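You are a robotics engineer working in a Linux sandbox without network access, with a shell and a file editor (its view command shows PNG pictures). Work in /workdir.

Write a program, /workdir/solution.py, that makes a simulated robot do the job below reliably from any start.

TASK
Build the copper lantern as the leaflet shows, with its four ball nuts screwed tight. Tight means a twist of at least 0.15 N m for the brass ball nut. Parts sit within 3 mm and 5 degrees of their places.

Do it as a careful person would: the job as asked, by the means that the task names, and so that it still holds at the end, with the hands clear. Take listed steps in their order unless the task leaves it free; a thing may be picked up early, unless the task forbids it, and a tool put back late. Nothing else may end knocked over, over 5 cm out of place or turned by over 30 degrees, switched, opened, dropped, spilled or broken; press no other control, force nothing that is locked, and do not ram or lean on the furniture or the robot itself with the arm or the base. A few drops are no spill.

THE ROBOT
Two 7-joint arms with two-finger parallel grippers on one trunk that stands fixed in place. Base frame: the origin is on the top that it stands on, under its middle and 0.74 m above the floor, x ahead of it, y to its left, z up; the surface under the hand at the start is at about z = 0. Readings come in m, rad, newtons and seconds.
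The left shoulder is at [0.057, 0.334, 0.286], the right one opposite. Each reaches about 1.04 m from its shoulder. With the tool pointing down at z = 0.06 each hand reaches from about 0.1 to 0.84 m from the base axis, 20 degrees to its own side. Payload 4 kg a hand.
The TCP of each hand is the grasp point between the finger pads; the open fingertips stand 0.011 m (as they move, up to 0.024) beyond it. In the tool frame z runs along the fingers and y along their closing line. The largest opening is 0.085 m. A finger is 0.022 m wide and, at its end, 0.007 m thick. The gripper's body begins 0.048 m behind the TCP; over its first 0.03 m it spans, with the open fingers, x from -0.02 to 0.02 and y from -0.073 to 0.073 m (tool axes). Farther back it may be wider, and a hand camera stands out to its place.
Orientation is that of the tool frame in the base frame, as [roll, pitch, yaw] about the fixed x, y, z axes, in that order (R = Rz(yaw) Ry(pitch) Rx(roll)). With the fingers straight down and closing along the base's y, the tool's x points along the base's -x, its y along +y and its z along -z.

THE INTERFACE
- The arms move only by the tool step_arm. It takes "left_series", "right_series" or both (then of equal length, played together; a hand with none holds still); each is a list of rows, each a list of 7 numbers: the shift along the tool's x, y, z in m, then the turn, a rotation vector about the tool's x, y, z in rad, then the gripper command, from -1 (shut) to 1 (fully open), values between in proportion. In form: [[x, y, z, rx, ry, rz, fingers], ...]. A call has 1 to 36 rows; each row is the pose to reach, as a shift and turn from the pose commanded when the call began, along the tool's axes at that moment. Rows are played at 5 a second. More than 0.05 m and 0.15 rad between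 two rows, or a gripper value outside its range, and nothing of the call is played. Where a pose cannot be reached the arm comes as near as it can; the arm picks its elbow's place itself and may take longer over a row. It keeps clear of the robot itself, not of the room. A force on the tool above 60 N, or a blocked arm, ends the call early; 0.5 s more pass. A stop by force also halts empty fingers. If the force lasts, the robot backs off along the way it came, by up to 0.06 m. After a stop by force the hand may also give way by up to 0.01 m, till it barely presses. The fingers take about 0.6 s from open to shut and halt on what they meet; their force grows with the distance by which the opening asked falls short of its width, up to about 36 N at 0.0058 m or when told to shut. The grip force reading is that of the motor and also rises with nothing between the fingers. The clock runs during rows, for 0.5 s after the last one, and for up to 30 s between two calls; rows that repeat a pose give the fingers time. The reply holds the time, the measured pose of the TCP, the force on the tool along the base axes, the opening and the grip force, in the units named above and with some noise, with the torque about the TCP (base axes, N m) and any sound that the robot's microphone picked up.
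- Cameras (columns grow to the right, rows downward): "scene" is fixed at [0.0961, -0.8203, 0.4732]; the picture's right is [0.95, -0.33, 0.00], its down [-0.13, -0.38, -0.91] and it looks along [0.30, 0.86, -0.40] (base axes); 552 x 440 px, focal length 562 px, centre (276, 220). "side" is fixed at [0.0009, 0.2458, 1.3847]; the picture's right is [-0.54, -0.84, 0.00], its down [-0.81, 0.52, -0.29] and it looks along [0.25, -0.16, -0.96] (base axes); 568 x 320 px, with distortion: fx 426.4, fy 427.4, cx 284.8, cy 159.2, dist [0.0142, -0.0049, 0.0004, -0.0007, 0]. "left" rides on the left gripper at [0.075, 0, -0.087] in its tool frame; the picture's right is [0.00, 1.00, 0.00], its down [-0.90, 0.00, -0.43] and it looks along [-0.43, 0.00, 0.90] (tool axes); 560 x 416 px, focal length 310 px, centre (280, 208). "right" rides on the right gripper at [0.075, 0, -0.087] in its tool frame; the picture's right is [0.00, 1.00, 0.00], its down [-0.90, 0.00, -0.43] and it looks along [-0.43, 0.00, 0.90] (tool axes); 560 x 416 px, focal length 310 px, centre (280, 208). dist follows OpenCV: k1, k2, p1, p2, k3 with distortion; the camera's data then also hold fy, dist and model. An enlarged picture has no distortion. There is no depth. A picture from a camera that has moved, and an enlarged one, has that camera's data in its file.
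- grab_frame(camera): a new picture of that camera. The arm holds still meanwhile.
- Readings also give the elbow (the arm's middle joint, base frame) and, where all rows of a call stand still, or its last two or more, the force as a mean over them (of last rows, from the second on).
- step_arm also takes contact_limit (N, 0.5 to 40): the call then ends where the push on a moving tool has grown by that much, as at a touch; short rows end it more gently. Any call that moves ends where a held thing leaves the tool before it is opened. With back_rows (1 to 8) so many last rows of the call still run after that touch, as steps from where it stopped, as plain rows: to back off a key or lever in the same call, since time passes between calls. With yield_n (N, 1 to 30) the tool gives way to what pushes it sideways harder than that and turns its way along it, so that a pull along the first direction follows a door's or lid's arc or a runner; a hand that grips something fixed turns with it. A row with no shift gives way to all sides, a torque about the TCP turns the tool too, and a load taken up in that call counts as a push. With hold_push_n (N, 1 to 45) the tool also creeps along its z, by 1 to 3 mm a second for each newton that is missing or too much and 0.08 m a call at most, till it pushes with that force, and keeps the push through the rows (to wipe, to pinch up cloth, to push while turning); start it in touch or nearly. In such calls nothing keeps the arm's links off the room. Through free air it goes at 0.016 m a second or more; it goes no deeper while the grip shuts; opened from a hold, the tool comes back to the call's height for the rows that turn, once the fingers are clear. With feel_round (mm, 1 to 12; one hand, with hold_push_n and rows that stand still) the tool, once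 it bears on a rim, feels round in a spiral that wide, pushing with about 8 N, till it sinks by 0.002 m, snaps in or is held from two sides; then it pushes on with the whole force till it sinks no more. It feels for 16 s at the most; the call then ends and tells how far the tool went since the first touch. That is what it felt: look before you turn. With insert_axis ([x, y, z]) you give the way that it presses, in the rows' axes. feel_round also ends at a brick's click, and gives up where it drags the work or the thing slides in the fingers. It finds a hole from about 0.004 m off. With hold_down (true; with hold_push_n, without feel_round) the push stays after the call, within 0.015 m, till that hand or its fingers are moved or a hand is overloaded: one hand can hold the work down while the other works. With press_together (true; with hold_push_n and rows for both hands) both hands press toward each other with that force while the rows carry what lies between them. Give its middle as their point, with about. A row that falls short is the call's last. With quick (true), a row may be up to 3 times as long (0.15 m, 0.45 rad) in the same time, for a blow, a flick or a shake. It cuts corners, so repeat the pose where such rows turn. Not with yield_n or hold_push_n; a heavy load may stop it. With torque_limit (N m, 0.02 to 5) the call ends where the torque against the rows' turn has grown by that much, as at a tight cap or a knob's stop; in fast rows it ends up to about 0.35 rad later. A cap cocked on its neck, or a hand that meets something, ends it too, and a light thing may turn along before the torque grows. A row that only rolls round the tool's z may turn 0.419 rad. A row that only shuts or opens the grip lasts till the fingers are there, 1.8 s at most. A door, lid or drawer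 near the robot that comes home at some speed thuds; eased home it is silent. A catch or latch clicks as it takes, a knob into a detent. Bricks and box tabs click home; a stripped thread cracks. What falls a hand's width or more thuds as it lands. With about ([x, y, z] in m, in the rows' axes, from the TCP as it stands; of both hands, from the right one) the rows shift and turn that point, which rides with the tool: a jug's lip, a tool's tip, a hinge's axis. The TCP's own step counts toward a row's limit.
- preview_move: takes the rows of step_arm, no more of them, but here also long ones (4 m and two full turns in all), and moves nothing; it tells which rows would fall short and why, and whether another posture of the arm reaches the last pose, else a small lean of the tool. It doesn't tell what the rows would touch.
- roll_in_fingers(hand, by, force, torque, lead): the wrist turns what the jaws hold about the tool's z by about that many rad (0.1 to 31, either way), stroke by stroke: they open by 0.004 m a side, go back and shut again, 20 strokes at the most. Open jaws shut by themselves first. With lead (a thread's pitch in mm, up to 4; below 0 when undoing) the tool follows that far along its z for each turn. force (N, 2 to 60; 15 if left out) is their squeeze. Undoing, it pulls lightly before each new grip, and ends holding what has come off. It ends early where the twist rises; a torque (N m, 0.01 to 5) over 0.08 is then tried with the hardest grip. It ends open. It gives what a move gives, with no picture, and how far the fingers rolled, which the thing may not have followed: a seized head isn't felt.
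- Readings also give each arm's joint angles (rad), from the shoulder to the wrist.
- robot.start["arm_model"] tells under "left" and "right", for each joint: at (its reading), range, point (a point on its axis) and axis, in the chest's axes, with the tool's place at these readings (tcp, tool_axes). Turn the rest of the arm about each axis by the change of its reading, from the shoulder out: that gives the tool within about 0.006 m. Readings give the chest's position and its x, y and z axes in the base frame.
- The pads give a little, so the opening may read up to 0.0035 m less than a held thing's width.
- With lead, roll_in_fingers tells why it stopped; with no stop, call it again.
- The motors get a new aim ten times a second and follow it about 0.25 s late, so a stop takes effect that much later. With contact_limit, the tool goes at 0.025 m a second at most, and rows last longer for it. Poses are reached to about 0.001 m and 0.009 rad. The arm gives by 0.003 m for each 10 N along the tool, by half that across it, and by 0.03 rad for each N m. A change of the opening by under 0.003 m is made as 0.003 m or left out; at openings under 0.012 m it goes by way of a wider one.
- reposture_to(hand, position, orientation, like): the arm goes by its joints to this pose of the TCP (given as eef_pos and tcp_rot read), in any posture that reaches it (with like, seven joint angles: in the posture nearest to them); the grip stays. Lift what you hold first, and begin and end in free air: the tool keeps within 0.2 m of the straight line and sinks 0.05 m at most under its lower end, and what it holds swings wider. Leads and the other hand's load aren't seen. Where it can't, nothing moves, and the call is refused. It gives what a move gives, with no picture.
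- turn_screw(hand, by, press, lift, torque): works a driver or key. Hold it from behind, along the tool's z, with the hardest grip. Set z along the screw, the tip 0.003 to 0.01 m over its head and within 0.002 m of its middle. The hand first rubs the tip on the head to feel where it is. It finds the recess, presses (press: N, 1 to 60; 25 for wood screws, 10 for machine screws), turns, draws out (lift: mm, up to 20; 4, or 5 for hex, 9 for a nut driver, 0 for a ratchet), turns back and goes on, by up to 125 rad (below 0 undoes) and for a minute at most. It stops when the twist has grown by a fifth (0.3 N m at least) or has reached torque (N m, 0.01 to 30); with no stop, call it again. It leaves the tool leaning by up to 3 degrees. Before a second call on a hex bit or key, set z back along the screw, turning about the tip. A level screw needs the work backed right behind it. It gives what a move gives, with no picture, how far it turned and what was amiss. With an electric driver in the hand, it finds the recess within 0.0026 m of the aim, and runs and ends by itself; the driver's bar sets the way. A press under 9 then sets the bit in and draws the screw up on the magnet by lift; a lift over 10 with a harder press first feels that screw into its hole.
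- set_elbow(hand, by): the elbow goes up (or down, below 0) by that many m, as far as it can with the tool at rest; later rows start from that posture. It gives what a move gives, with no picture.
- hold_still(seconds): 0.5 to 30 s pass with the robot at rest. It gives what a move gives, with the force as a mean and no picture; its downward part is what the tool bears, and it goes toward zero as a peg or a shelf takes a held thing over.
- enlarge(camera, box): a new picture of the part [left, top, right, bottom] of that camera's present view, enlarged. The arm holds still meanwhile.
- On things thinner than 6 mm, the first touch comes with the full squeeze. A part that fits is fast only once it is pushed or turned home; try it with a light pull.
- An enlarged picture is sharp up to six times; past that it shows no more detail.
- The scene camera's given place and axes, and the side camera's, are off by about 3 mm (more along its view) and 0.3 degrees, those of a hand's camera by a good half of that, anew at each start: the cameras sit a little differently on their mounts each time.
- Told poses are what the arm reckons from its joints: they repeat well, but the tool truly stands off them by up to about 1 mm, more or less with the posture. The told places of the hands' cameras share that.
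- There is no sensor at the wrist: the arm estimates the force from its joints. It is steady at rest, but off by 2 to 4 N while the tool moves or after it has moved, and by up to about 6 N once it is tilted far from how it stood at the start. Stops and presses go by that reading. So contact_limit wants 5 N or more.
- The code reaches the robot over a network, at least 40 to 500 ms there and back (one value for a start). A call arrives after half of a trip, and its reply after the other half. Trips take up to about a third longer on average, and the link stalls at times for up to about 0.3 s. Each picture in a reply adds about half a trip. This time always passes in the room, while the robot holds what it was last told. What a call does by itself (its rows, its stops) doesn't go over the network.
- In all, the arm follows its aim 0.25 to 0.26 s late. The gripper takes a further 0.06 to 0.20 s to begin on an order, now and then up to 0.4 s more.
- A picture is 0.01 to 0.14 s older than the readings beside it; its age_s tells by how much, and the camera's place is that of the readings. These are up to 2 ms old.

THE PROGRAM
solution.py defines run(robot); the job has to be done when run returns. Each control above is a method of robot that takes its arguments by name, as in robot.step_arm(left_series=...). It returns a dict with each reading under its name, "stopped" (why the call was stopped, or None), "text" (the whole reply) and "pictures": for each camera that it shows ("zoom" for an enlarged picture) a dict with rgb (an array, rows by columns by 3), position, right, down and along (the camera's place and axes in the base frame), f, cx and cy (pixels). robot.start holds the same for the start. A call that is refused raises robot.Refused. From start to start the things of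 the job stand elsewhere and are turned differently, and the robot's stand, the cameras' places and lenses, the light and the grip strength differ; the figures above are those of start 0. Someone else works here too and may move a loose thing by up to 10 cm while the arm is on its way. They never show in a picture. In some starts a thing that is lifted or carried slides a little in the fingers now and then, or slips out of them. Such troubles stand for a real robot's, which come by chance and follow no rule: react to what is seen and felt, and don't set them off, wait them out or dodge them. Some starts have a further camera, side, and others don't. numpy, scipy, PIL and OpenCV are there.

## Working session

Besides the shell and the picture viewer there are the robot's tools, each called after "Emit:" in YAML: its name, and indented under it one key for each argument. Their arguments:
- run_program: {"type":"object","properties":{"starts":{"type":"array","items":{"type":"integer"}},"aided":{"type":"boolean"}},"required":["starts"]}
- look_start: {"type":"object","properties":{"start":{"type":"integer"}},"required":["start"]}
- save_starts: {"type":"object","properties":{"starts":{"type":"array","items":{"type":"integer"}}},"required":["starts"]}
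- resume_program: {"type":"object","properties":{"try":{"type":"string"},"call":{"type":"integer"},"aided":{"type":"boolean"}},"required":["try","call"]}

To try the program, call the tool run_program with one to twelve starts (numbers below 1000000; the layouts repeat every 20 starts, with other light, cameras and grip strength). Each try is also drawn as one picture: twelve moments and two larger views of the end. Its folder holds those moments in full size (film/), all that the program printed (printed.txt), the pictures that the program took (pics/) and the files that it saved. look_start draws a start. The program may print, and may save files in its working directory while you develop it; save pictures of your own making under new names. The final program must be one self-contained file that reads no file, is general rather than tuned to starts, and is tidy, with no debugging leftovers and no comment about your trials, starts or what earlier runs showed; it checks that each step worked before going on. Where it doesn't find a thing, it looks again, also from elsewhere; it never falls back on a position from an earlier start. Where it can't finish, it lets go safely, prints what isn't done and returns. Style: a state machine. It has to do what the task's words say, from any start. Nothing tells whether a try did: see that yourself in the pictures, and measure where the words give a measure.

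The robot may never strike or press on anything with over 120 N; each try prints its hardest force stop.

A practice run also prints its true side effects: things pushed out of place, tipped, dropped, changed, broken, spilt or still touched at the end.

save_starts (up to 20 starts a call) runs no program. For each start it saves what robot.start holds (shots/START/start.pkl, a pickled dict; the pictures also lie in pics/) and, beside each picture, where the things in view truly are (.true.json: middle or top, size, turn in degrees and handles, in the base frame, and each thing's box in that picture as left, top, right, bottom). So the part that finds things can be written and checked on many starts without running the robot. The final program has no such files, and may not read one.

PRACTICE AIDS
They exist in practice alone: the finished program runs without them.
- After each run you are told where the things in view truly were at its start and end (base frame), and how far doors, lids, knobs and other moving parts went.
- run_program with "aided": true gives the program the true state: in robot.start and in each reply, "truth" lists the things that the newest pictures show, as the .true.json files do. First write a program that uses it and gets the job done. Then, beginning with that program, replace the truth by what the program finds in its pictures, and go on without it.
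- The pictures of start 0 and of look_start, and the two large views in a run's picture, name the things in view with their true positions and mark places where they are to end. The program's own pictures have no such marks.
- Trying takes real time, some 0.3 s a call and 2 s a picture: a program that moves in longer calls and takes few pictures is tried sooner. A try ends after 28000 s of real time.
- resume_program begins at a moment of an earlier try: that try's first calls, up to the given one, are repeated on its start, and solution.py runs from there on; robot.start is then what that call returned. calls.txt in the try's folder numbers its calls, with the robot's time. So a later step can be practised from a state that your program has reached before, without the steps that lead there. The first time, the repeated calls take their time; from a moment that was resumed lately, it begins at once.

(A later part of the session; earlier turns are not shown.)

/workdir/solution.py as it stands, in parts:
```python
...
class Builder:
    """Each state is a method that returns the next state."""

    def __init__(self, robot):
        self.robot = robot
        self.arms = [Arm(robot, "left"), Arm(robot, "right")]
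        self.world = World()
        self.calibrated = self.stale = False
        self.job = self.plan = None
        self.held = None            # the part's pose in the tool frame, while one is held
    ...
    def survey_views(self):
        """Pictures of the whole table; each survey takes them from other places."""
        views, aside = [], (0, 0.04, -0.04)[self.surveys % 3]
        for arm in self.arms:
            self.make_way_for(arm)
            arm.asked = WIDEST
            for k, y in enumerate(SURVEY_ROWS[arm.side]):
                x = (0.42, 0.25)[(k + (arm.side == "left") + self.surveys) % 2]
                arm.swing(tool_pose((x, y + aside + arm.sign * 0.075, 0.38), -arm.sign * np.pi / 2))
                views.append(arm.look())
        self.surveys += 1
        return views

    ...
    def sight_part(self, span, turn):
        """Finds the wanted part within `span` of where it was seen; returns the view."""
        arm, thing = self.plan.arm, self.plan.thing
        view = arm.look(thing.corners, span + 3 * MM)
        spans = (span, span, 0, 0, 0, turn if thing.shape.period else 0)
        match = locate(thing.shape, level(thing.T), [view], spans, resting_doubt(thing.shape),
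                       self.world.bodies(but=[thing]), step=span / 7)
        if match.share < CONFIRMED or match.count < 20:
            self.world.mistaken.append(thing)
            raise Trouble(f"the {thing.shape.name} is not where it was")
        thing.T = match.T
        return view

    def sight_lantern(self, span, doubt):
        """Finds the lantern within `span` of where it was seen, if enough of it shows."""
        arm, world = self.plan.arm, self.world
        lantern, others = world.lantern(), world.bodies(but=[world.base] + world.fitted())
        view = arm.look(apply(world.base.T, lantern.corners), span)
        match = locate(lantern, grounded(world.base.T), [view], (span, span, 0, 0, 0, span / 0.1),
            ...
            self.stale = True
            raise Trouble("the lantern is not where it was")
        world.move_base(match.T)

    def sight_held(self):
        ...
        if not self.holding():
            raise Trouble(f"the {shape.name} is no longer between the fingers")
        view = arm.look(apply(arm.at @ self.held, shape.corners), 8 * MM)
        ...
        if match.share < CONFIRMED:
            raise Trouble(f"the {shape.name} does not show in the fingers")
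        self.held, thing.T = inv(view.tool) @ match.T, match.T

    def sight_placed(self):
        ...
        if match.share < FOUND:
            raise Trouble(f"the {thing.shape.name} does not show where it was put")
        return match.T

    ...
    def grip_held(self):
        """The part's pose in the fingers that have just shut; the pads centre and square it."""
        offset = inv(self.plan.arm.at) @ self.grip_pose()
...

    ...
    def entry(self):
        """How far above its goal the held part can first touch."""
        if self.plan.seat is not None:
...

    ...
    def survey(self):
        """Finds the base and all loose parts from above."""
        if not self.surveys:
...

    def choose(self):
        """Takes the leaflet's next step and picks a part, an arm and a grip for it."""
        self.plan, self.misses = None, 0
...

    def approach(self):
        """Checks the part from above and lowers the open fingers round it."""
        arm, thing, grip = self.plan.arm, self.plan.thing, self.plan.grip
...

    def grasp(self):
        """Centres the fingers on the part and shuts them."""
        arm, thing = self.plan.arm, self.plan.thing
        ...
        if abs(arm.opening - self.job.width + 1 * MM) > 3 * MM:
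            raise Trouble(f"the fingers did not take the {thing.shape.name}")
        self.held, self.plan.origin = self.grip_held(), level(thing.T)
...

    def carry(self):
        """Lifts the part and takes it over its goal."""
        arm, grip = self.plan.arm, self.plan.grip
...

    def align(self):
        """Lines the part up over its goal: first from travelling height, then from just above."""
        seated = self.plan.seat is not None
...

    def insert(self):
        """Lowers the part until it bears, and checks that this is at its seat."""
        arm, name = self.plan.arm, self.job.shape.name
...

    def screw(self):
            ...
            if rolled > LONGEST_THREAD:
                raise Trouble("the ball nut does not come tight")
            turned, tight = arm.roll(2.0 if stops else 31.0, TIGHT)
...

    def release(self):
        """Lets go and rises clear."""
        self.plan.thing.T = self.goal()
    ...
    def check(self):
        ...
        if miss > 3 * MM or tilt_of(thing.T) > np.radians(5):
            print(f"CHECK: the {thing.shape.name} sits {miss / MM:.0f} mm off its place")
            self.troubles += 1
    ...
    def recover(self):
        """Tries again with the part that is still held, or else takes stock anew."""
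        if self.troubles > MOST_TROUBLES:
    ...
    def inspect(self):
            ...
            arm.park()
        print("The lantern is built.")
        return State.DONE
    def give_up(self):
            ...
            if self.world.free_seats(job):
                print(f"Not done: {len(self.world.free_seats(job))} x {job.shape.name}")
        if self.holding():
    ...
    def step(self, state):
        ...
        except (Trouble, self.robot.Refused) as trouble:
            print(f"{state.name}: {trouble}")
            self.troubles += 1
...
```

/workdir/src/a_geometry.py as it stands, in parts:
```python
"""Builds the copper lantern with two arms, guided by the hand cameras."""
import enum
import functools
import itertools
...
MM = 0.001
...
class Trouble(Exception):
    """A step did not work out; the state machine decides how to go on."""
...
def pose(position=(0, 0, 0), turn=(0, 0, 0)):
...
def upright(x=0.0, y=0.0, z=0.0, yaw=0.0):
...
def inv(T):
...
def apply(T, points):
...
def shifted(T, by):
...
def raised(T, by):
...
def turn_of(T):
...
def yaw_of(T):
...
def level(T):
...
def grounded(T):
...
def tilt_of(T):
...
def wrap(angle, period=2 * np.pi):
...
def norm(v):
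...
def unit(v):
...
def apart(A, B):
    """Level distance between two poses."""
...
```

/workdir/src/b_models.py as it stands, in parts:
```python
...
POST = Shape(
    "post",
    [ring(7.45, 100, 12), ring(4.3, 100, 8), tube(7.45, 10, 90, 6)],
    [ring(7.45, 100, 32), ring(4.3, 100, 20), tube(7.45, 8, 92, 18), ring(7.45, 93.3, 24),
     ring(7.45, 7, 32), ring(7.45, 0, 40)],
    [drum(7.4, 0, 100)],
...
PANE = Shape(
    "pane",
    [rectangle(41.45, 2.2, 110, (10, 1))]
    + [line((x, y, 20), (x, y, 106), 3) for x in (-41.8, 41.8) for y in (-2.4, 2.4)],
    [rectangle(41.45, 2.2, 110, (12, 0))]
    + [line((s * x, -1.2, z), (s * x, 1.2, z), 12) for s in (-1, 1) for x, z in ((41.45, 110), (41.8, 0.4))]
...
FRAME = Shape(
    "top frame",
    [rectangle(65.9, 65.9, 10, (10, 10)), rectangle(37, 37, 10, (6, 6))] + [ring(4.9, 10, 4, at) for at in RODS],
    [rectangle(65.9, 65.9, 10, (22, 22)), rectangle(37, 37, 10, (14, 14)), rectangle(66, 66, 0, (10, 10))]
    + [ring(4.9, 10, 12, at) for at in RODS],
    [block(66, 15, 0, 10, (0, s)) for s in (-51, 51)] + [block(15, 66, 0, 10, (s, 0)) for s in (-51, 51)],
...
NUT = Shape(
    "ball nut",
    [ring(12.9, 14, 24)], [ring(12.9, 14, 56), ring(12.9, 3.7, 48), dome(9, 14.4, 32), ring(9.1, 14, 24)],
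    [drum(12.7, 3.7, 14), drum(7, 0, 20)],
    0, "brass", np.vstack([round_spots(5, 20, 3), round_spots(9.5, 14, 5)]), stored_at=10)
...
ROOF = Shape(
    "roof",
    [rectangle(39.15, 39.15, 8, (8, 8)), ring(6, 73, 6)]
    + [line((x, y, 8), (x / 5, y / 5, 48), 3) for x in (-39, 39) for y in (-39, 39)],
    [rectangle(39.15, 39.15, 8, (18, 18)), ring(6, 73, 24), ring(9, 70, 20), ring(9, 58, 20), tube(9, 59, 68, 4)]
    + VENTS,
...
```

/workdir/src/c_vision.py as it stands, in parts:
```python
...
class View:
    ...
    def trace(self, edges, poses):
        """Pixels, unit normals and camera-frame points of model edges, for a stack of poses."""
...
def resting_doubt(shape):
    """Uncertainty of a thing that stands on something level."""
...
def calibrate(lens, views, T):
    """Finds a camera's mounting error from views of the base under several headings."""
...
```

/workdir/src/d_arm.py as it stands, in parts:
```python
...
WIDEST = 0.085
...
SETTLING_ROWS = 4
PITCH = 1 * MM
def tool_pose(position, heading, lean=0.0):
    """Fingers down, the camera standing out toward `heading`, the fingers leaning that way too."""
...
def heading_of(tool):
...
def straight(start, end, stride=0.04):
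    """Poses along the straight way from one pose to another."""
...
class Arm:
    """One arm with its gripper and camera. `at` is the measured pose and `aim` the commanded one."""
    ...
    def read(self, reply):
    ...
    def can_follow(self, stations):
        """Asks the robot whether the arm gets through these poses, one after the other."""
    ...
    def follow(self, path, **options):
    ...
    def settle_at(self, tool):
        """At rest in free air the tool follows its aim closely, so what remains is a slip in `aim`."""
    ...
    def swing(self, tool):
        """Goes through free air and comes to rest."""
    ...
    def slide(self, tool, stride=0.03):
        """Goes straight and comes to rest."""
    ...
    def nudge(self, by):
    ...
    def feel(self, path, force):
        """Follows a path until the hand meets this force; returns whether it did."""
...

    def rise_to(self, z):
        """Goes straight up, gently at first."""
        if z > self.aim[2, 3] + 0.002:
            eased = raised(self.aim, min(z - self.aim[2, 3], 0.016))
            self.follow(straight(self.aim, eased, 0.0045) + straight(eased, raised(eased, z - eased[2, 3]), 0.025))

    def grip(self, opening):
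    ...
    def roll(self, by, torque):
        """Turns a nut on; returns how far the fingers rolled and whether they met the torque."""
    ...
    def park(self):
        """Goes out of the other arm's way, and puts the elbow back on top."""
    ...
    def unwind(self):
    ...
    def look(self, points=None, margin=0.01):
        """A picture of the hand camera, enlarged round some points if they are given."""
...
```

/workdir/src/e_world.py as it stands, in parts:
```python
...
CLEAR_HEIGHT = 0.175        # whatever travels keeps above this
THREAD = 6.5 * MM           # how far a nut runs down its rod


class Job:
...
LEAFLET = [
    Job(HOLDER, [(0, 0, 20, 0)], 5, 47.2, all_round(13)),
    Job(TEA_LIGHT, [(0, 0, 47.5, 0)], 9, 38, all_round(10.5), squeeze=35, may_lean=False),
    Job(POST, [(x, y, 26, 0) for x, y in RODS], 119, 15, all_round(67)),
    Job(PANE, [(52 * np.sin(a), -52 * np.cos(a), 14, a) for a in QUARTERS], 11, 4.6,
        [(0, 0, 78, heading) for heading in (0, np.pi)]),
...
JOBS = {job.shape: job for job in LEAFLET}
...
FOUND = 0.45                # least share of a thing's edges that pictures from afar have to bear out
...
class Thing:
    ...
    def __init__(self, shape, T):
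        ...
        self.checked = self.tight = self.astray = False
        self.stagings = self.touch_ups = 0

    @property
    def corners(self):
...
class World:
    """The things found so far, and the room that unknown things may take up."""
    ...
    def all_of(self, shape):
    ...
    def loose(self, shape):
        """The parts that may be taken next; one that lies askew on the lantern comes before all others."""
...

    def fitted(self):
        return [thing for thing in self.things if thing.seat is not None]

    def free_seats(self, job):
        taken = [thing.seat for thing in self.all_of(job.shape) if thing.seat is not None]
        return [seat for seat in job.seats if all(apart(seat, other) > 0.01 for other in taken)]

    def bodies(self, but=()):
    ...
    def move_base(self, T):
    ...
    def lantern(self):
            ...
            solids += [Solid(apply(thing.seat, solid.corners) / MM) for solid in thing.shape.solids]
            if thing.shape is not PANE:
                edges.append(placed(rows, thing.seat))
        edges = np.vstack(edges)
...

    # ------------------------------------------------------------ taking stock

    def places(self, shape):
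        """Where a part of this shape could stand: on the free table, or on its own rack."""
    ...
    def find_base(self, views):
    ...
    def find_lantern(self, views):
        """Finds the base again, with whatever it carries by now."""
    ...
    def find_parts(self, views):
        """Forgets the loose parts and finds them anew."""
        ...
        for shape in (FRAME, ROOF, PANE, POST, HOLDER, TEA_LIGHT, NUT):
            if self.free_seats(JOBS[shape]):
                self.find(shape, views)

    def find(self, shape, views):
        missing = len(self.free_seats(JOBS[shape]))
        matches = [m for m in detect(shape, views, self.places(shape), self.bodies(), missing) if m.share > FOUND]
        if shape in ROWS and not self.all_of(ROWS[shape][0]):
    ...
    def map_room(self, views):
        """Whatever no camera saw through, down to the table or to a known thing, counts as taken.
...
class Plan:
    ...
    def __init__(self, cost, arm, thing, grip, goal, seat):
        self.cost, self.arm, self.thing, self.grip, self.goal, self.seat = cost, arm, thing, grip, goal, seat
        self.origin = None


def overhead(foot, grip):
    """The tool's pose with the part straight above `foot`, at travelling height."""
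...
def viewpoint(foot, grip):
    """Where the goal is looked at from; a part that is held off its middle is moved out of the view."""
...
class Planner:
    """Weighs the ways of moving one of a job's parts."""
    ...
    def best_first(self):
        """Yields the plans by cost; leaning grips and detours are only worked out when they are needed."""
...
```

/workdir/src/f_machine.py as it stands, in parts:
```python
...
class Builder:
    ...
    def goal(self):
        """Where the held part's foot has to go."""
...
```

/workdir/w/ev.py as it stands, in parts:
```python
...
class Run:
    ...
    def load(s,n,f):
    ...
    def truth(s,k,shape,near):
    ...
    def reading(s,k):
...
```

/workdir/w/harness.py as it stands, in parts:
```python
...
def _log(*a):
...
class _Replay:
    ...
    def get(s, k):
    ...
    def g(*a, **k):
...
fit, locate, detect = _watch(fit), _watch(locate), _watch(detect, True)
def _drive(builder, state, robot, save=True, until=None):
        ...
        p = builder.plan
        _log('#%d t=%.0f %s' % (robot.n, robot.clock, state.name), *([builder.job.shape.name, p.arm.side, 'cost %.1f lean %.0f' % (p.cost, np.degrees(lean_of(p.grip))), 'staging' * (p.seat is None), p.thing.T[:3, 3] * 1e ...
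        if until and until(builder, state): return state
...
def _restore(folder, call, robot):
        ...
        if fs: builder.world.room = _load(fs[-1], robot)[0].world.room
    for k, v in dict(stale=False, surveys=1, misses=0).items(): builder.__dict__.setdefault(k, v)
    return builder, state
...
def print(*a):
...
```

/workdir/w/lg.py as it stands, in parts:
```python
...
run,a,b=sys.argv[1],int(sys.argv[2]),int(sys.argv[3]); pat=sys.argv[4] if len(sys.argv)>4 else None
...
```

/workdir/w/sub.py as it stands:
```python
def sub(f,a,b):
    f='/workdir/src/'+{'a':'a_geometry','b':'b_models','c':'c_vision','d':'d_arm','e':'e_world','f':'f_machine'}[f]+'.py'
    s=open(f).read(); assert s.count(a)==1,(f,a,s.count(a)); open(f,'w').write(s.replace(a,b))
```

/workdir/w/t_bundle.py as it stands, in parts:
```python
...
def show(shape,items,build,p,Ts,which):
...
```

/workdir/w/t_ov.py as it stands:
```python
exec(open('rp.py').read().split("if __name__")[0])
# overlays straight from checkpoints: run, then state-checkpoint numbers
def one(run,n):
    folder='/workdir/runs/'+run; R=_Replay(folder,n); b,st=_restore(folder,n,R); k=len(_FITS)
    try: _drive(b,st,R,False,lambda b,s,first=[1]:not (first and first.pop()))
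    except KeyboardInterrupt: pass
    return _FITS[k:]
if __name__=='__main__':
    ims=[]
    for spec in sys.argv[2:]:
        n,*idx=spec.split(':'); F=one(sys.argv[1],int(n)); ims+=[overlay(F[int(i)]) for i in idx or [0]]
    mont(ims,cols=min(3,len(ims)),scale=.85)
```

```bash
cd /workdir/w; grep -h "roll_in" ../runs/012_start{4,5}/log.txt | cut -c1-330 | head -40; cat t_nut.py; python3 t_nut.py 012_start{0,3,4,5} | cut -c1-300
```

```text
  #434 roll_in_fingers: fingers rolled: 16.406 | strokes: 6
  #435 roll_in_fingers: fingers rolled: 12.566 | strokes: 5
  #436 roll_in_fingers: fingers rolled: 8.762 | strokes: 6 | stopped: the twist at the wrist rose to the torque asked for
  #437 roll_in_fingers: fingers rolled: 2.007 | strokes: 5
  #438 roll_in_fingers: fingers rolled: 8.046 | strokes: 7
  #439 roll_in_fingers: fingers rolled: 0.017 | strokes: 2 | stopped: the twist at the wrist rose to the torque asked for
  #440 roll_in_fingers: fingers rolled: 2.007 | strokes: 4
  #441 roll_in_fingers: fingers rolled: 2.321 | strokes: 4 | stopped: the twist at the wrist rose to the torque asked for
  #442 roll_in_fingers: fingers rolled: 1.571 | strokes: 4 | stopped: the twist at the wrist rose to the torque asked for
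  #474 roll_in_fingers: fingers rolled: 16.406 | strokes: 6
  #475 roll_in_fingers: fingers rolled: 15.708 | strokes: 6
  #476 roll_in_fingers: fingers rolled: 5.812 | strokes: 4 | stopped: the twist at the wrist rose to the torque asked for
  #477 roll_in_fingers: fingers rolled: 2.007 | strokes: 3
  #478 roll_in_fingers: fingers rolled: 0.017 | strokes: 2 | stopped: the twist at the wrist rose to the torque asked for
  #479 roll_in_fingers: fingers rolled: 2.007 | strokes: 2
  #480 roll_in_fingers: fingers rolled: 5.829 | strokes: 9 | stopped: the twist at the wrist rose to the torque asked for
  #481 roll_in_fingers: fingers rolled: 2.007 | strokes: 3
  #482 roll_in_fingers: fingers rolled: 6.685 | strokes: 5 | stopped: the twist at the wrist rose to the torque asked for
  #483 roll_in_fingers: fingers rolled: 2.007 | strokes: 2
  #484 roll_in_fingers: fingers rolled: 1.588 | strokes: 3 | stopped: the twist at the wrist rose to the torque asked for
  #485 roll_in_fingers: fingers rolled: 2.007 | strokes: 3
  #486 roll_in_fingers: fingers rolled: 1.292 | strokes: 3 | stopped: the twist at the wrist rose to the torque asked for
  #487 roll_in_fingers: fingers rolled: 2.007 | strokes: 3
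  #488 roll_in_fingers: fingers rolled: 7.871 | strokes: 6 | stopped: the grip shut on nothing
  #533 roll_in_fingers: fingers rolled: 16.232 | strokes: 6
  #534 roll_in_fingers: fingers rolled: 12.566 | strokes: 5
  #535 roll_in_fingers: fingers rolled: 12.566 | strokes: 5
  #536 roll_in_fingers: fingers rolled: 3.857 | strokes: 5 | stopped: the twist at the wrist rose to the torque asked for
  #537 roll_in_fingers: fingers rolled: 2.007 | strokes: 3
  #538 roll_in_fingers: fingers rolled: 0.035 | strokes: 2 | stopped: the twist at the wrist rose to the torque asked for
  #539 roll_in_fingers: fingers rolled: 2.007 | strokes: 3
  #540 roll_in_fingers: fingers rolled: 7.679 | strokes: 9 | stopped: the twist at the wrist rose to the torque asked for
  #541 roll_in_fingers: fingers rolled: 2.007 | strokes: 2
  #542 roll_in_fingers: fingers rolled: 4.538 | strokes: 8
  #543 roll_in_fingers: fingers rolled: 0.035 | strokes: 2 | stopped: the twist at the wrist rose to the torque asked for
  #544 roll_in_fingers: fingers rolled: 2.007 | strokes: 3
  #545 roll_in_fingers: fingers rolled: 13.265 | strokes: 5
  #409 roll_in_fingers: fingers rolled: 16.232 | strokes: 6
  #410 roll_in_fingers: fingers rolled: 12.566 | strokes: 5
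  #411 roll_in_fingers: fingers rolled: 8.849 | strokes: 5 | stopped: the twist at the wrist rose to the torque asked for
exec(open('ev.py').read())
import re
for run in sys.argv[1:]:
    r=Run(run)
    for i,(n,st,f) in enumerate(r.cks[:-1]):
        if st!='SCREW': continue
        b=r.load(n,f); sd=b.plan.arm.side; out=[]; z0=b.plan.arm.at[2,3]
        for k in range(n+1,r.cks[i+1][0]+1):
            name,x=r.R.items[k]
            if name!='roll_in_fingers' or 'refused' in x: continue
            out.append('%.1f%s z%.1f'%(x['fingers rolled'],'T' if 'torque asked' in (x['stopped'] or '') else '?'+(x['stopped'] or '')[:25] if x['stopped'] else '',(x[sd+'_eef_pos'][2]-z0)*1e3))
        ks=[k for k in range(r.cks[i+1][0],r.cks[i+1][0]+8) if k in r.R.items and r.R.items[k][0]=='enlarge']
        g=b.goal(); t0=r.truth(n,NUT,g[:3,3]); t=r.truth(ks[0],NUT,g[:3,3]) if ks else None; b0=r.truth(n,BASE,g[:3,3]); b1=r.truth(ks[0],BASE,g[:3,3]) if ks else None
        info=''
        if t and t0 and b0 and b1 and norm(np.array(t['centre'])-g[:3,3])<.02: info='nut yaw %+d foot %.0f base moved %.0f mm %d deg'%(np.degrees(wrap(np.radians(t0['yaw']-b0['yaw']-t['yaw']+b1['yaw']))),t['foot_top_z'][0]*1e3,norm(np.array(b0['centre'])-b1['centre'])*1e3,b1['yaw']-b0['yaw'])
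        print(run[4:],n,sd[0],' | '.join(out),info)
start0 458 r 15.9 z-2.3 | 15.7 z-4.9 | 6.5T z-6.6 | 0.0T z-6.8 nut yaw +36 foot 136 base moved 2 mm -1 deg
start0 487 l 16.8 z-3.5 | 15.7 z-6.2 | 5.7T z-7.4 | 1.0T z-7.7 nut yaw +38 foot 136 base moved 1 mm 0 deg
start3 434 l 15.7 z-1.8 | 9.2 z-1.4 | 9.8 z-2.3 | 3.5T z-2.2 | 0.4T z-2.3 
start3 464 r 15.4 z-1.2 | 15.7 z-4.4 | 6.9T z-6.7 | 2.0 z-7.2 | 0.0T z-6.9 | 1.0T z-7.0 nut yaw +36 foot 136 base moved 1 mm 0 deg
start3 520 r 15.2 z-2.2 | 15.7 z-4.6 | 6.9T z-6.6 | 1.1T z-7.1 nut yaw +35 foot 136 base moved 1 mm 0 deg
start4 433 r 16.4 z-3.3 | 12.6 z-5.1 | 8.8T z-6.4 | 2.0 z-6.7 | 8.0 z-6.6 | 0.0T z-6.8 | 2.0 z-7.2 | 2.3T z-7.2 | 1.6T z-6.9 nut yaw +40 foot 136 base moved 4 mm -1 deg
start4 473 l 16.4 z-3.4 | 15.7 z-5.2 | 5.8T z-6.1 | 2.0 z-6.2 | 0.0T z-6.2 | 2.0 z-6.2 | 5.8T z-6.2 | 2.0 z-6.0 | 6.7T z-6.2 | 2.0 z-6.5 | 1.6T z-6.9 | 2.0 z-6.8 | 1.3T z-7.3 | 2.0 z-7.7 | 7.9?the grip shut on nothing z-7.2 
start4 532 r 16.2 z-1.2 | 12.6 z-2.1 | 12.6 z-4.2 | 3.9T z-3.5 | 2.0 z-3.2 | 0.0T z-3.2 | 2.0 z-3.1 | 7.7T z-3.1 | 2.0 z-3.1 | 4.5 z-3.4 | 0.0T z-3.5 | 2.0 z-3.7 | 13.3 z-3.8 
start5 408 r 16.2 z-3.7 | 12.6 z-5.7 | 8.8T z-7.2 | 2.0 z-7.4 | 0.0T z-7.6 | 2.0 z-8.5 | 0.0T z-8.6 | 0.0T z-8.6 nut yaw +45 foot 136 base moved 1 mm 0 deg
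start5 438 r 15.2 z-3.1 | 15.7 z-5.7 | 7.0T z-7.5 | 2.0 z-7.8 | 1.2T z-7.6 | 2.0 z-7.6 | 2.1T z-7.8 | 1.1T z-7.7 nut yaw +53 foot 136 base moved 3 mm -1 deg
start5 473 l 16.4 z-2.7 | 15.7 z-5.4 | 12.6 z-6.9 | 3.0T z-6.8 | 0.4T z-7.0 
start5 501 l 16.1 z-3.1 | 15.7 z-6.0 | 8.4 z-7.4 | 0.0T z-7.8 | 2.0 z-7.8 | 1.2T z-7.4 | 1.4T z-7.4 nut yaw +47 foot 136 base moved 1 mm 0 deg
```

```bash
cd /workdir/w; cat > /tmp/q.py <<'EOF'
exec(open('ev.py').read())
for run in ['012_start0','012_start3','012_start4','012_start5']:
    r=Run(run)
    for i,(n,st,f) in enumerate(r.cks[:-1]):
        if st!='SCREW': continue
        b=r.load(n,f); a=b.plan.arm; g=b.goal(); t=r.truth(n,NUT,g[:3,3]); x=r.reading(n)
        print(run,n,'tool z %.1f aim %.1f nominal %.1f'%(a.at[2,3]*1e3,a.aim[2,3]*1e3,(raised(g,THREAD)@b.plan.grip)[2,3]*1e3),'held z %.1f'%((a.at@b.held)[2,3]*1e3),t and t['foot_top_z'],x[a.side+'_ft_force'],'open',a.opening, 'xy', (a.at-g@b.plan.grip)[:2,3]*1e3)
EOF
python3 /tmp/q.py; python3 lg.py 012_start3 420 445 | cut -c1-200;  python3 lg.py 012_start4 515 535 | cut -c1-200
```

```text
012_start0 458 tool z 167.5 aim 167.5 nominal 168.6 held z 141.8 [0.142, 0.165] [2.2, 2.1, -0.6] open 0.0253 xy [-0.09 -0.35]
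012_start0 487 tool z 167.8 aim 167.8 nominal 167.1 held z 141.5 [0.142, 0.165] [-3.6, 3.1, 2.2] open 0.0253 xy [-0.31  0.24]
012_start3 434 tool z 168.2 aim 168.2 nominal 168.6 held z 142.2 [0.0, 0.023] [0.9, 1.0, -0.3] open 0.0253 xy [-0.55 -0.16]
012_start3 464 tool z 167.2 aim 167.2 nominal 167.9 held z 141.3 [0.142, 0.165] [-0.5, -0.3, -0.4] open 0.0253 xy [0.22 0.04]
012_start3 520 tool z 167.6 aim 167.6 nominal 167.8 held z 141.5 [0.142, 0.165] [-2.1, 0.5, -1.2] open 0.0253 xy [-0.18  0.33]
012_start4 433 tool z 167.7 aim 167.7 nominal 169.0 held z 141.8 [0.142, 0.165] [-3.3, -0.5, 3.0] open 0.0252 xy [ 0.1  -0.42]
012_start4 473 tool z 167.3 aim 167.3 nominal 168.5 held z 141.8 [0.142, 0.165] [-0.1, 1.5, -0.1] open 0.0258 xy [0.08 0.86]
012_start4 532 tool z 170.5 aim 170.5 nominal 168.3 held z 144.5 [0.136, 0.159] [-1.7, -1.0, 1.4] open 0.0252 xy [ 1.29 -0.22]
012_start5 408 tool z 168.0 aim 168.0 nominal 168.3 held z 141.8 [0.142, 0.165] [0.4, 1.3, 1.5] open 0.0252 xy [ 0.88 -0.23]
012_start5 438 tool z 167.5 aim 167.5 nominal 168.3 held z 142.1 [0.142, 0.165] [2.1, -0.6, 3.7] open 0.0252 xy [ 0.31 -0.39]
012_start5 473 tool z 167.5 aim 167.5 nominal 168.4 held z 141.5 [0.136, 0.159] [3.0, 2.4, -0.3] open 0.0256 xy [0.13 0.2 ]
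012_start5 501 tool z 167.6 aim 167.6 nominal 167.8 held z 141.4 [0.142, 0.165] [0.2, 0.1, -0.6] open 0.0256 xy [ 0.34 -0.35]
#421 t=906 GRASP
 #422 l ball nut 0.96/142 [-0.4 -0.3 -0.2] [0 0 -0]
#424 t=910 CARRY
#426 t=917 ALIGN
 #427 fit ball nut 0.98/95 [-0.9 -0.3 -0.0] [2 -0 -0]
 #427 l ball nut 0.97/95 [-1.0 -0.3 -2.9] [2 -0 -0]
 #428 l lantern 0.84/343 [-1.7 -0.4 -0.3] [-3 -3 2]
#432 t=925 INSERT
 #433 row 16 (left hand): touch
 touched True at -0.3 mm
 #434 l lantern 0.89/287 [-0.0 0.8 0.0] [-1 -0 -3]
#434 t=929 SCREW
 #435 roll_in_fingers: fingers rolled: 15.708 | strokes: 6
 #436 roll_in_fingers: fingers rolled: 9.163 | strokes: 6
 #437 roll_in_fingers: fingers rolled: 9.791 | strokes: 6
 #438 roll_in_fingers: fingers rolled: 3.473 | strokes: 4 | stopped: TORQUE
 #439 roll_in_fingers: fingers rolled: 0.367 | strokes: 2 | stopped: TORQUE
#439 t=1181 RELEASE
#441 t=1184 CHECK
 #443 l lantern 0.91/348 [-1.6 1.3 -0.0] [-1 2 9]  TRUE holder(261,-223,38 y-50 t0) post(210,-170,76 y-99 t0) pane(259,-275,69 y-1 t0) post(314,-173,76 y-99 t0) post(207,-274,76 y-99 t0) pane(313,-225
 #444 l ball nut 0.97/145 [-0.7 0. 0.2] [1 2 -0]
 #444 l ball nut 0.97/145 [-0.7 0.0 5.3] [3 2 -0]
 off [-0.7 -0.1 -0.2] 0.0025651499050186643
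#444 t=1186 CHOOSE
#517 t=2102 GRASP
 #518 l ball nut 0.97/143 [-0.2 0.4 -0.1] [-0 0 0]
#520 t=2106 CARRY
#522 t=2112 ALIGN
 #523 fit ball nut 0.98/93 [-0.2 -0.3 -0.0] [3 6 -0]
 #523 l ball nut 0.98/93 [-0.1 -0.3 -3.1] [3 11 -0]
 #524 l lantern 0.84/415 [-0.5 -0.4 -0.3] [1 0 2]
#530 t=2124 INSERT
 #531 row 13 (right hand): touch
 touched True at 2.2 mm
 #532 l lantern 0.77/319 [-0.0 -0.0 0.1] [0 -0 -1]
#532 t=2128 SCREW
 #533 roll_in_fingers: fingers rolled: 16.232 | strokes: 6
 #534 roll_in_fingers: fingers rolled: 12.566 | strokes: 5
 #535 roll_in_fingers: fingers rolled: 12.566 | strokes: 5
```

```bash
cd /workdir && cp src/f_machine.py w/f_machine_old.py && cat > src/f_machine.py <<'EOF'


# ---------------------------------------------------------------- the state machine

class State(enum.Enum):
    SURVEY = enum.auto()
    CHOOSE = enum.auto()
    APPROACH = enum.auto()
    GRASP = enum.auto()
    CARRY = enum.auto()
    ALIGN = enum.auto()
    INSERT = enum.auto()
    SCREW = enum.auto()
    RELEASE = enum.auto()
    CHECK = enum.auto()
    REVISIT = enum.auto()
    REGRIP = enum.auto()
    PUT_BACK = enum.auto()
    RECOVER = enum.auto()
    GIVE_UP = enum.auto()
    FINISH = enum.auto()
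    DONE = enum.auto()


SURVEY_ROWS = {"left": (0.39, 0.22, 0.05, -0.12), "right": (-0.56, -0.39, -0.22, -0.05, 0.12)}
HOVER = 6 * MM
CONFIRMED = 0.55            # least share of a thing's edges that a close picture has to bear out
TIGHT = 0.24                # N m; well over what the leaflet asks, as the wrist's reading is rough
MOST_LEAN = np.radians(1.5)
RETRY_SHIFTS = np.array([(0, 0), (0, 0), (2, 0), (-2, 0), (0, 1.5), (0, -1.5), (4, 0), (-4, 0)]) * MM
MOST_PLANS = 30
MOST_REVISITS = 4
MOST_SETBACKS = 20          # in a row, with no part fitted between them


class Builder:
    """Each state is a method that returns the next state."""

    def __init__(self, robot):
        self.robot = robot
        self.arms = [Arm(robot, "left"), Arm(robot, "right")]
        self.world = World()
        self.calibrated = self.lantern_lost = False
        self.plan = None
        self.held = None            # the part's pose in the tool frame, while one is held
        self.surveys = self.setbacks = self.retries = 0

    # ------------------------------------------------------------ looking

    def make_way_for(self, arm):
        for other in self.arms:
            if other is not arm:
                other.park()

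    def survey_views(self):
        """Pictures of the whole table; each survey takes them from other places."""
        views, aside = [], (0, 0.04, -0.04)[self.surveys % 3]
        for arm in self.arms:
            self.make_way_for(arm)
            arm.asked = WIDEST
            for k, y in enumerate(SURVEY_ROWS[arm.side]):
                x = (0.42, 0.25)[(k + (arm.side == "left") + self.surveys) % 2]
                arm.swing(tool_pose((x, y + aside + arm.sign * 0.075, 0.38), -arm.sign * np.pi / 2))
                views.append(arm.look())
        self.surveys += 1
        return views

    def calibrate_cameras(self):
        base = self.world.base
        for arm in reversed(self.arms):
            self.make_way_for(arm)
            way = base.T[:2, 3] - arm.shoulder[:2]
            x, y = arm.shoulder[:2] + unit(way) * np.clip(norm(way), 0.2, 0.64)
            views = []
            for twist in (-2.2, -0.75, 0.75, 2.2):
                arm.swing(tool_pose((x, y, 0.215), np.arctan2(way[1], way[0]) + arm.sign * twist))
                views.append(arm.look(base.corners))
            base.T = calibrate(arm.lens, views, base.T)
        self.calibrated = True

    def sight_part(self, span, turn):
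        """Finds the wanted part within `span` of where it was seen; returns the view."""
        arm, thing = self.plan.arm, self.plan.thing
        view = arm.look(thing.corners, span + 3 * MM)
        spans = (span, span, 0, 0, 0, turn if thing.shape.period else 0)
        match = locate(thing.shape, level(thing.T), [view], spans, resting_doubt(thing.shape),
                       self.world.bodies(but=[thing]), step=span / 7)
        if match.share < CONFIRMED or match.count < 20:
            thing.astray = False
            self.world.mistaken.append(thing)
            raise Trouble(f"the {thing.shape.name} is not where it was")
        thing.T = match.T
        return view

    def sight_lantern(self, span, doubt):
        """Finds the lantern within `span` of where it was seen, if enough of it shows; returns the view."""
        arm, world = self.plan.arm, self.world
        lantern, others = world.lantern(), world.bodies(but=[world.base] + world.fitted())
        view = arm.look(apply(world.base.T, lantern.corners), span)
        match = locate(lantern, grounded(world.base.T), [view], (span, span, 0, 0, 0, span / 0.1),
                       [doubt, doubt, 0.7 * MM, 0.003, 0.003, doubt / 0.1], others, step=1.2 * MM)
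        if match.count >= 60:
            if match.share < FOUND:
                self.lantern_lost = True
                raise Trouble("the lantern is not where it was")
            world.move_base(match.T)
        return view

    def sight_held(self):
        """Finds how the part now sits in the fingers. Only edges that run across the picture show a slide."""
        arm, thing, shape = self.plan.arm, self.plan.thing, self.plan.thing.shape
        if not self.holding():
            raise Trouble(f"the {shape.name} is no longer between the fingers")
        start = arm.at @ self.held
        view = arm.look(apply(start, shape.corners), 8 * MM)
        across = shape.edges[np.abs(view.trace(shape.edges, start[None])[1][0, :, 1]) > 0.5]
        spin = {ROOF: 0.05, FRAME: 0.01, PANE: 0.005}.get(shape, 1e-6)
        doubt = [0.6 * MM, 0.3 * MM, 0.4 * MM, 0.005, 0.01, spin]
        pivot = tool_pose(arm.at[:3, 3], heading_of(arm.at))
        firm = fit(shape, start, [view], doubt, pivot=pivot, reach=1.2 * MM, edges=across)
        slid = locate(shape, start @ pose((0, 0, -5 * MM)), [view], (3 * MM, 0, 8 * MM, 0, 0.03, 0),
                      [2 * MM, 0.3 * MM, 8 * MM, 0.005, 0.015, spin], pivot=pivot, step=0.7 * MM, edges=across)
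        match = fit(shape, (slid if slid.share > firm.share + 0.12 else firm).T, [view], doubt, pivot=pivot,
                    reach=0.7 * MM)
        if match.share < CONFIRMED:
            raise Trouble(f"the {shape.name} does not show in the fingers")
        self.held, thing.T = inv(view.tool) @ match.T, match.T

    def sight_placed(self):
        """Finds the part that was let go, at its seat or close to it; None if it does not show."""
        arm, thing, goal = self.plan.arm, self.plan.thing, self.goal()
        view = arm.look(apply(goal, thing.shape.corners), 8 * MM)
        match = self.world.match_seated(thing, view)
        astray = locate(thing.shape, raised(goal, 5 * MM), [view], (7 * MM, 7 * MM, 7 * MM, 0, 0, 0),
                        [8 * MM, 8 * MM, 8 * MM, 0.05, 0.05, 0.05 if thing.shape.period else 1e-6],
                        self.world.bodies(but=[thing]), step=1.4 * MM)
        if astray.share > match.share + 0.15:
            match = astray
        return match.T if match.share > FOUND else None

    # ------------------------------------------------------------ handling

    def holding(self):
        return self.held is not None and self.plan.arm.opening > self.plan.job.squeeze + 1.2 * MM

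    def grip_pose(self):
        T, grip = self.plan.thing.T, self.plan.grip
        tool = level(T) @ grip
        tool[:2, 3] = (T @ grip)[:2, 3]
        return tool

    def grip_held(self):
        """The part's pose in the fingers that have just shut; the pads centre and square it."""
        offset = inv(self.plan.arm.at) @ self.grip_pose()
        return pose(offset[:3, 3] * (1, 0, 1), turn_of(offset) * (0, 1, 0)) @ inv(self.plan.grip)

    def goal(self):
        """Where the part's foot has to go."""
        plan = self.plan
        if plan.seat is None:
            return plan.goal
        seat = level(self.world.base.T) @ plan.seat
        return seat @ upright(yaw=min(plan.job.turns, key=lambda a: abs(wrap(yaw_of(seat) + a - yaw_of(plan.goal)))))

    def entry(self):
        """How far above its goal the held part can first touch."""
        if self.plan.seat is not None:
            return self.plan.job.entry
        return {POST: 30 * MM, PANE: 13 * MM}.get(self.plan.thing.shape, 0) if self.plan.goal[2, 3] > 3 * MM else 0

    def bring_foot_to(self, height, guarded=False):
        """Takes the held part to a height over its goal, and makes up for what the arm stays short."""
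        arm, goal = self.plan.arm, self.goal()
        aside = RETRY_SHIFTS[self.retries % len(RETRY_SHIFTS)]
        foot = shifted(goal, upright(yaw=heading_of(goal @ self.plan.grip))[:3, :3] @ (*aside, height))
        tool = foot @ inv(self.held)
        if not guarded:
            arm.slide(tool)
        elif arm.feel(straight(arm.aim, tool, 0.005), 10):
            raise Trouble(f"the {self.plan.thing.shape.name} met something on its way down")
        for _ in range(2):
            short = (foot - arm.at @ self.held)[:3, 3] * (1, 1, 0)
            if norm(short) > 0.4 * MM:
                arm.nudge(0.8 * short)
        self.plan.thing.T = arm.at @ self.held

    def lower_round_part(self, tool):
        """Takes the open fingers over a grip pose and feels its way down to it."""
        arm = self.plan.arm
        arm.follow(straight(arm.aim, raised(tool, arm.aim[2, 3] - tool[2, 3])))
        if arm.feel(straight(arm.aim, tool, 0.005), 9):
            raise Trouble(f"the hand met something on its way to the {self.plan.thing.shape.name}")

    def let_go(self):
        """Opens the fingers, only a crack at first, so that the part comes to rest before it is free to tip."""
        arm, job = self.plan.arm, self.plan.job
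        for opening in (job.width + 4 * MM, job.straddle):
            if arm.asked < opening:
                arm.grip(opening)
        self.held = None

    def withdraw(self):
        """Takes the hand clear of the part and all around it."""
        self.let_go()
        self.plan.arm.rise_to(max(CLEAR_HEIGHT, self.plan.thing.corners[:, 2].max()) + 0.038, settle=True)

    # ------------------------------------------------------------ states

    def survey(self):
        """Finds the base and all loose parts from above."""
        if not self.surveys:
            for arm in self.arms:
                arm.rise_to(0.38)
            for arm in sorted(self.arms, key=lambda arm: -arm.sign * arm.at[1, 3]):
                arm.unwind()
        views = self.survey_views()
        if self.calibrated:
            self.world.find_lantern(views)
        else:
            self.world.find_base(views)
            self.calibrate_cameras()
        self.world.find_parts(views)
        self.world.map_room(views)
        self.lantern_lost = False
        return State.CHOOSE

    def choose(self):
        """Takes the leaflet's next step and picks a part, an arm and a grip for it."""
        self.plan, self.retries = None, 0
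        if self.setbacks > MOST_SETBACKS:
            return State.GIVE_UP
        for thing in self.world.fitted():
            if not thing.checked and thing.revisits < MOST_REVISITS:
                self.plan = thing.plan
                return State.REVISIT
        job = next((job for job in LEAFLET if self.world.free_seats(job)), None)
        if job is None:
            return State.FINISH
        if not self.world.loose(job.shape):
            raise Trouble(f"no {job.shape.name} was found")
        for plan in itertools.islice(Planner(self.world, self.arms, job).best_first(), MOST_PLANS):
            self.make_way_for(plan.arm)
            above_part, above_goal = overhead(plan.thing.T, plan.grip), overhead(plan.goal, plan.grip)
            if plan.arm.can_follow([above_part, plan.thing.T @ plan.grip, above_part,
                                    viewpoint(plan.goal, plan.grip), above_goal, plan.goal @ plan.grip]):
                self.plan = plan
                return State.APPROACH
        raise Trouble(f"neither arm can move the {job.shape.name}")

    def approach(self):
        """Checks the part from above and lowers the open fingers round it."""
        arm = self.plan.arm
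        arm.asked = self.plan.job.straddle
        arm.swing(overhead(level(self.plan.thing.T), self.plan.grip))
        self.sight_part(9 * MM, 0.09)
        self.lower_round_part(self.grip_pose())
        return State.GRASP

    def grasp(self):
        """Centres the fingers on the part and shuts them."""
        arm, thing, job = self.plan.arm, self.plan.thing, self.plan.job
        view = self.sight_part(4 * MM, 0.04)
        miss = (self.grip_pose() - view.tool)[:3, 3]
        if norm(miss) > 0.6 * MM:
            arm.nudge(miss)
        arm.grip(job.squeeze)
        if abs(arm.opening - job.width + 1 * MM) > 3 * MM:
            raise Trouble(f"the fingers did not take the {thing.shape.name}")
        self.held, self.plan.origin, thing.astray = self.grip_held(), level(thing.T), False
        return State.CARRY

    def carry(self):
        """Lifts the part and takes it over its goal."""
        arm, grip = self.plan.arm, self.plan.grip
        arm.rise_to(overhead(self.plan.goal, grip)[2, 3])
        arm.swing(viewpoint(self.goal(), grip))
        return State.ALIGN

    def align(self):
        """Lines the part up over its goal: first from travelling height, then from just above."""
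        seated = self.plan.seat is not None
        self.sight_held()
        if seated:
            self.sight_lantern(7 * MM, 10 * MM)
        high, low = CLEAR_HEIGHT - self.goal()[2, 3], self.entry() + HOVER
        self.bring_foot_to(high)
        self.bring_foot_to(low, guarded=True)
        if seated and high - low > 0.06:
            self.sight_lantern(1.2 * MM, 0.7 * MM)
            self.bring_foot_to(low)
        return State.INSERT

    def insert(self):
        """Lowers the part until it bears, and checks that this is at its seat."""
        plan, arm, thing = self.plan, self.plan.arm, self.plan.thing
        on_thread = thing.shape is NUT and plan.seat is not None
        bottom = self.goal()[2, 3] + THREAD * on_thread
        drop = (arm.at @ self.held)[2, 3] - bottom
        entered = min(HOVER + 4 * MM, drop)
        marks = [raised(arm.aim, -depth) for depth in (0, entered, max(drop - 4 * MM, entered), drop + 8 * MM)]
        path = [T for a, b, stride in zip(marks, marks[1:], (1 * MM, 5 * MM, 1 * MM)) for T in straight(a, b, stride)]
        touched = arm.feel(path, 8)
        thing.T = arm.at @ self.held
        short = thing.T[2, 3] - bottom
        _log(f"  touched {touched} at {short / MM:.1f} mm")
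        if not touched:
            raise Trouble(f"the {thing.shape.name} found nothing to stand on")
        if short > np.clip(self.entry() / 2, 3 * MM, 5 * MM):
            raise Trouble(f"the {thing.shape.name} stopped {short / MM:.0f} mm too high")
        if plan.seat is None:
            return State.RELEASE
        self.sight_lantern(2.4 * MM, 1 * MM)
        thing.seat, thing.plan, thing.T = plan.seat, plan, raised(self.goal(), THREAD * on_thread)
        if not on_thread:
            return State.RELEASE
        return State.REGRIP if arm.at[2, 3] > self.grip_pose()[2, 3] + 2 * MM else State.SCREW

    def screw(self):
        """Runs the nut down its thread until the twist reaches the tightening torque."""
        arm, nut, run, stops = self.plan.arm, self.plan.thing, 0.0, 0
        self.held = None
        while not nut.tight:
            if run > 2 * THREAD_TURN:
                raise Trouble("the ball nut does not come tight")
            turned, stopped = arm.roll(31.0, TIGHT)
            run, nut.turned, stops = run + max(turned, 1.0), nut.turned + turned, stops + stopped
            nut.tight = stopped and (nut.turned > 0.8 * THREAD_TURN or stops > 2)
        return State.RELEASE

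    def release(self):
        """Lets go and rises clear."""
        self.withdraw()
        if self.plan.seat is not None:
            return State.CHECK
        self.plan.thing.T = self.goal()
        self.plan.thing.stagings += 1
        self.setbacks += 1
        return State.SURVEY if self.lantern_lost else State.CHOOSE

    def check(self):
        """Looks whether the part sits as the leaflet shows, and whether the panes still stand upright."""
        thing, world = self.plan.thing, self.world
        view = self.sight_lantern(6 * MM, 5 * MM)
        goal, T = self.goal(), self.sight_placed()
        if T is None:
            world.things.remove(thing)
            raise Trouble(f"the {thing.shape.name} does not show where it was put")
        miss = norm(apply(T, thing.shape.middle) - apply(goal, thing.shape.middle))
        _log("  off", (apply(T, thing.shape.middle) - apply(goal, thing.shape.middle)) / MM, np.degrees(tilt_of(T)))
        if thing.shape is PANE:
            for pane in world.fitted(PANE):
                pane.checked &= tilt_of(world.match_seated(pane, view).T) < MOST_LEAN
        in_place = miss < 3 * MM and tilt_of(T) < (MOST_LEAN if thing.shape is PANE else np.radians(5))
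        if in_place and (thing.tight or thing.shape is not NUT):
            thing.checked, self.setbacks = True, 0
            return State.CHOOSE
        print(f"CHECK: the {thing.shape.name} sits {miss / MM:.0f} mm off its place")
        thing.T, thing.revisits, self.setbacks = T, thing.revisits + 1, self.setbacks + 1
        if thing.shape is NUT or thing.shape is PANE and norm(T[:3, 3] - goal[:3, 3]) < 3 * MM:
            return State.REGRIP if thing.revisits < MOST_REVISITS else State.CHOOSE
        thing.seat, thing.astray = None, True
        return State.CHOOSE

    def revisit(self):
        """Goes back over a fitted part that is not known to sit well."""
        arm = self.plan.arm
        self.plan.thing.revisits += 1
        self.make_way_for(arm)
        arm.asked = self.plan.job.straddle
        arm.swing(overhead(self.goal(), self.plan.grip))
        return State.CHECK

    def regrip(self):
        """Takes a fitted part anew where it stands: a nut to screw it on, a leaning pane to stand it upright."""
        arm, thing, goal = self.plan.arm, self.plan.thing, self.goal()
        self.let_go()
        if thing.shape is NUT:
            self.lower_round_part(raised(goal, np.clip(thing.T[2, 3] - goal[2, 3], 0, THREAD)) @ self.plan.grip)
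            thing.tight = False
            return State.SCREW
        tool = goal @ self.plan.grip
        self.lower_round_part(shifted(tool, apply(thing.T, thing.shape.middle) - apply(goal, thing.shape.middle)))
        arm.slide(tool)
        arm.grip(self.plan.job.squeeze)
        return State.RELEASE

    def put_back(self):
        """Turns the plan round, so that the held part returns to where it was taken from."""
        self.plan.seat, self.plan.goal, self.retries = None, self.plan.origin, 0
        return State.CARRY

    def recover(self):
        """Tries again with the part that is still held, or else takes stock anew."""
        if self.setbacks > MOST_SETBACKS:
            return State.GIVE_UP
        if self.holding() and self.plan.thing.seat is None:
            self.retries += 1
            hopeless = self.lantern_lost or self.retries >= len(RETRY_SHIFTS)
            return State.PUT_BACK if hopeless and self.plan.goal is not self.plan.origin else State.CARRY
        if self.plan:
            self.withdraw()
        self.plan = None
        return State.SURVEY

    def give_up(self):
        """Sets down what is held: where it came from or, if the arm does not get there, straight below."""
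        if self.holding():
            arm, above = self.plan.arm, overhead(self.plan.origin, self.plan.grip)
            with contextlib.suppress(Trouble):
                arm.rise_to(above[2, 3])
                arm.swing(above)
            arm.feel(straight(arm.aim, raised(arm.aim, -(arm.at @ self.held)[2, 3] - 0.01), 0.004), 8)
        if self.plan:
            self.withdraw()
        return State.FINISH

    def finish(self):
        """Tells what is not done, and takes both hands away."""
        missing = {job.shape.name: len(job.seats) - sum(thing.checked for thing in self.world.fitted(job.shape))
                   for job in LEAFLET}
        undone = [f"{count} x {name}" for name, count in missing.items() if count]
        print("Not done: " + ", ".join(undone) if undone else "The lantern is built.")
        if not self.holding():
            for arm in self.arms:
                arm.park()
        return State.DONE

    def step(self, state):
        try:
            return getattr(self, state.name.lower())()
        except (Trouble, self.robot.Refused) as trouble:
            print(f"{state.name}: {trouble}")
            self.setbacks += 1
            return {State.GIVE_UP: State.FINISH, State.FINISH: State.DONE}.get(state, State.RECOVER)


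def run(robot):
    builder, state = Builder(robot), State.SURVEY
    while state is not State.DONE:
        state = builder.step(state)
EOF
cd w && python3 - <<'EOF'
from sub import sub
sub('a','import enum\n','import contextlib\nimport enum\n')
sub('d','''    def rise_to(self, z):
        """Goes straight up, gently at first."""
        if z > self.aim[2, 3] + 0.002:
            eased = raised(self.aim, min(z - self.aim[2, 3], 0.016))
            self.follow(straight(self.aim, eased, 0.0045) + straight(eased, raised(eased, z - eased[2, 3]), 0.025))
''','''    def rise_to(self, z, settle=False):
        """Goes straight up, gently at first."""
        if z > self.aim[2, 3] + 0.002:
            eased, top = (raised(self.aim, min(z - self.aim[2, 3], most)) for most in (0.016, np.inf))
            self.follow(straight(self.aim, eased, 0.0045) + straight(eased, top, 0.025) + [top] * SETTLING_ROWS * settle)
            if settle:
                self.settle_at(top)
''')
sub('e','''THREAD = 6.5 * MM           # how far a nut runs down its rod
''','''THREAD = 6.5 * MM           # how far a nut runs down its rod
THREAD_TURN = 2 * np.pi * THREAD / PITCH
''')
sub('e','''        self.stagings = self.touch_ups = 0
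''','''        self.stagings = self.revisits = self.turned = 0
''')
sub('e','''    def fitted(self):
        return [thing for thing in self.things if thing.seat is not None]

    def free_seats(self, job):
        taken = [thing.seat for thing in self.all_of(job.shape) if thing.seat is not None]
        return [seat for seat in job.seats if all(apart(seat, other) > 0.01 for other in taken)]
''','''    def fitted(self, shape=None):
        return [thing for thing in self.things if thing.seat is not None and shape in (None, thing.shape)]

    def free_seats(self, job):
        return [seat for seat in job.seats if all(apart(seat, thing.seat) > 0.01 for thing in self.fitted(job.shape))]
''')
sub('e','''            if thing.shape is not PANE:
                edges.append''','''            if thing.checked and thing.shape is not PANE:
                edges.append''')
sub('e','''    # ------------------------------------------------------------ taking stock
''','''    def match_seated(self, thing, view):
        """Looks for a fitted part at its seat, where a pane may lean in its groove."""
        spans = (2 * MM, 2 * MM, 0, 0, 0, 0)
        doubt = [2 * MM, 2 * MM, 0.7 * MM, 0.01, 0.01, 0.05 if thing.shape.period else 1e-6]
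        if thing.shape is PANE:
            spans, doubt = (1 * MM, 0, 0, 0.06, 0, 0), [1 * MM, 0.7 * MM, 0.5 * MM, 0.05, 0.005, 0.01]
        return locate(thing.shape, level(self.base.T) @ thing.seat, [view], spans, doubt, self.bodies(but=[thing]))

    # ------------------------------------------------------------ taking stock
''')
sub('e','''            if self.free_seats(JOBS[shape]):
                self.find(shape, views)

    def find(self, shape, views):
        missing = len(self.free_seats(JOBS[shape]))
''','''            missing = len(JOBS[shape].seats) - len(self.all_of(shape))
            if missing:
                self.find(shape, views, missing)

    def find(self, shape, views, missing):
''')
sub('e','''        self.origin = None
''','''        self.job, self.origin = JOBS[thing.shape], None
''')
EOF
sed -i "s/builder.job.shape.name/p.job.shape.name/; s/for k, v in dict(stale=False, surveys=1, misses=0).items(): builder.__dict__.setdefault(k, v)/pass/" harness.py; grep -n "b\.job\|\.job\b" *.py | grep -v f_machine_old | cut -c1-120
```

```text
harness.py:86:        _log('#%d t=%.0f %s' % (robot.n, robot.clock, state.name), *([p.job.shape.name, p.arm.side, 'cost 
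t1.py:6:        if b.job.shape is not PANE: continue
t_chk.py:10:        b=r.load(n,f); sh=b.job.shape
t_hold.py:8:        sh=b.job.shape
t_lan.py:15:        if b.plan.seat is None or only and NAMES[b.job.shape] not in only: continue
t_lan.py:26:            S[NAMES[b.job.shape],tag].append([m.share,m.count,norm(e[:2])])
t_lan.py:27:            if m.share<.6 or norm(e[:2])>2.2 or abs(e[3])>1.2: print(run[4:],k,NAMES[b.job.shape],tag,'%.2f/
t_lean.py:8:        b=r.load(n,f); sh=b.job.shape
t_slide.py:6:        n=int(os.path.basename(f)[:4]); b,s=_load(f,R); arm=b.plan.arm; sh=b.job.shape
```

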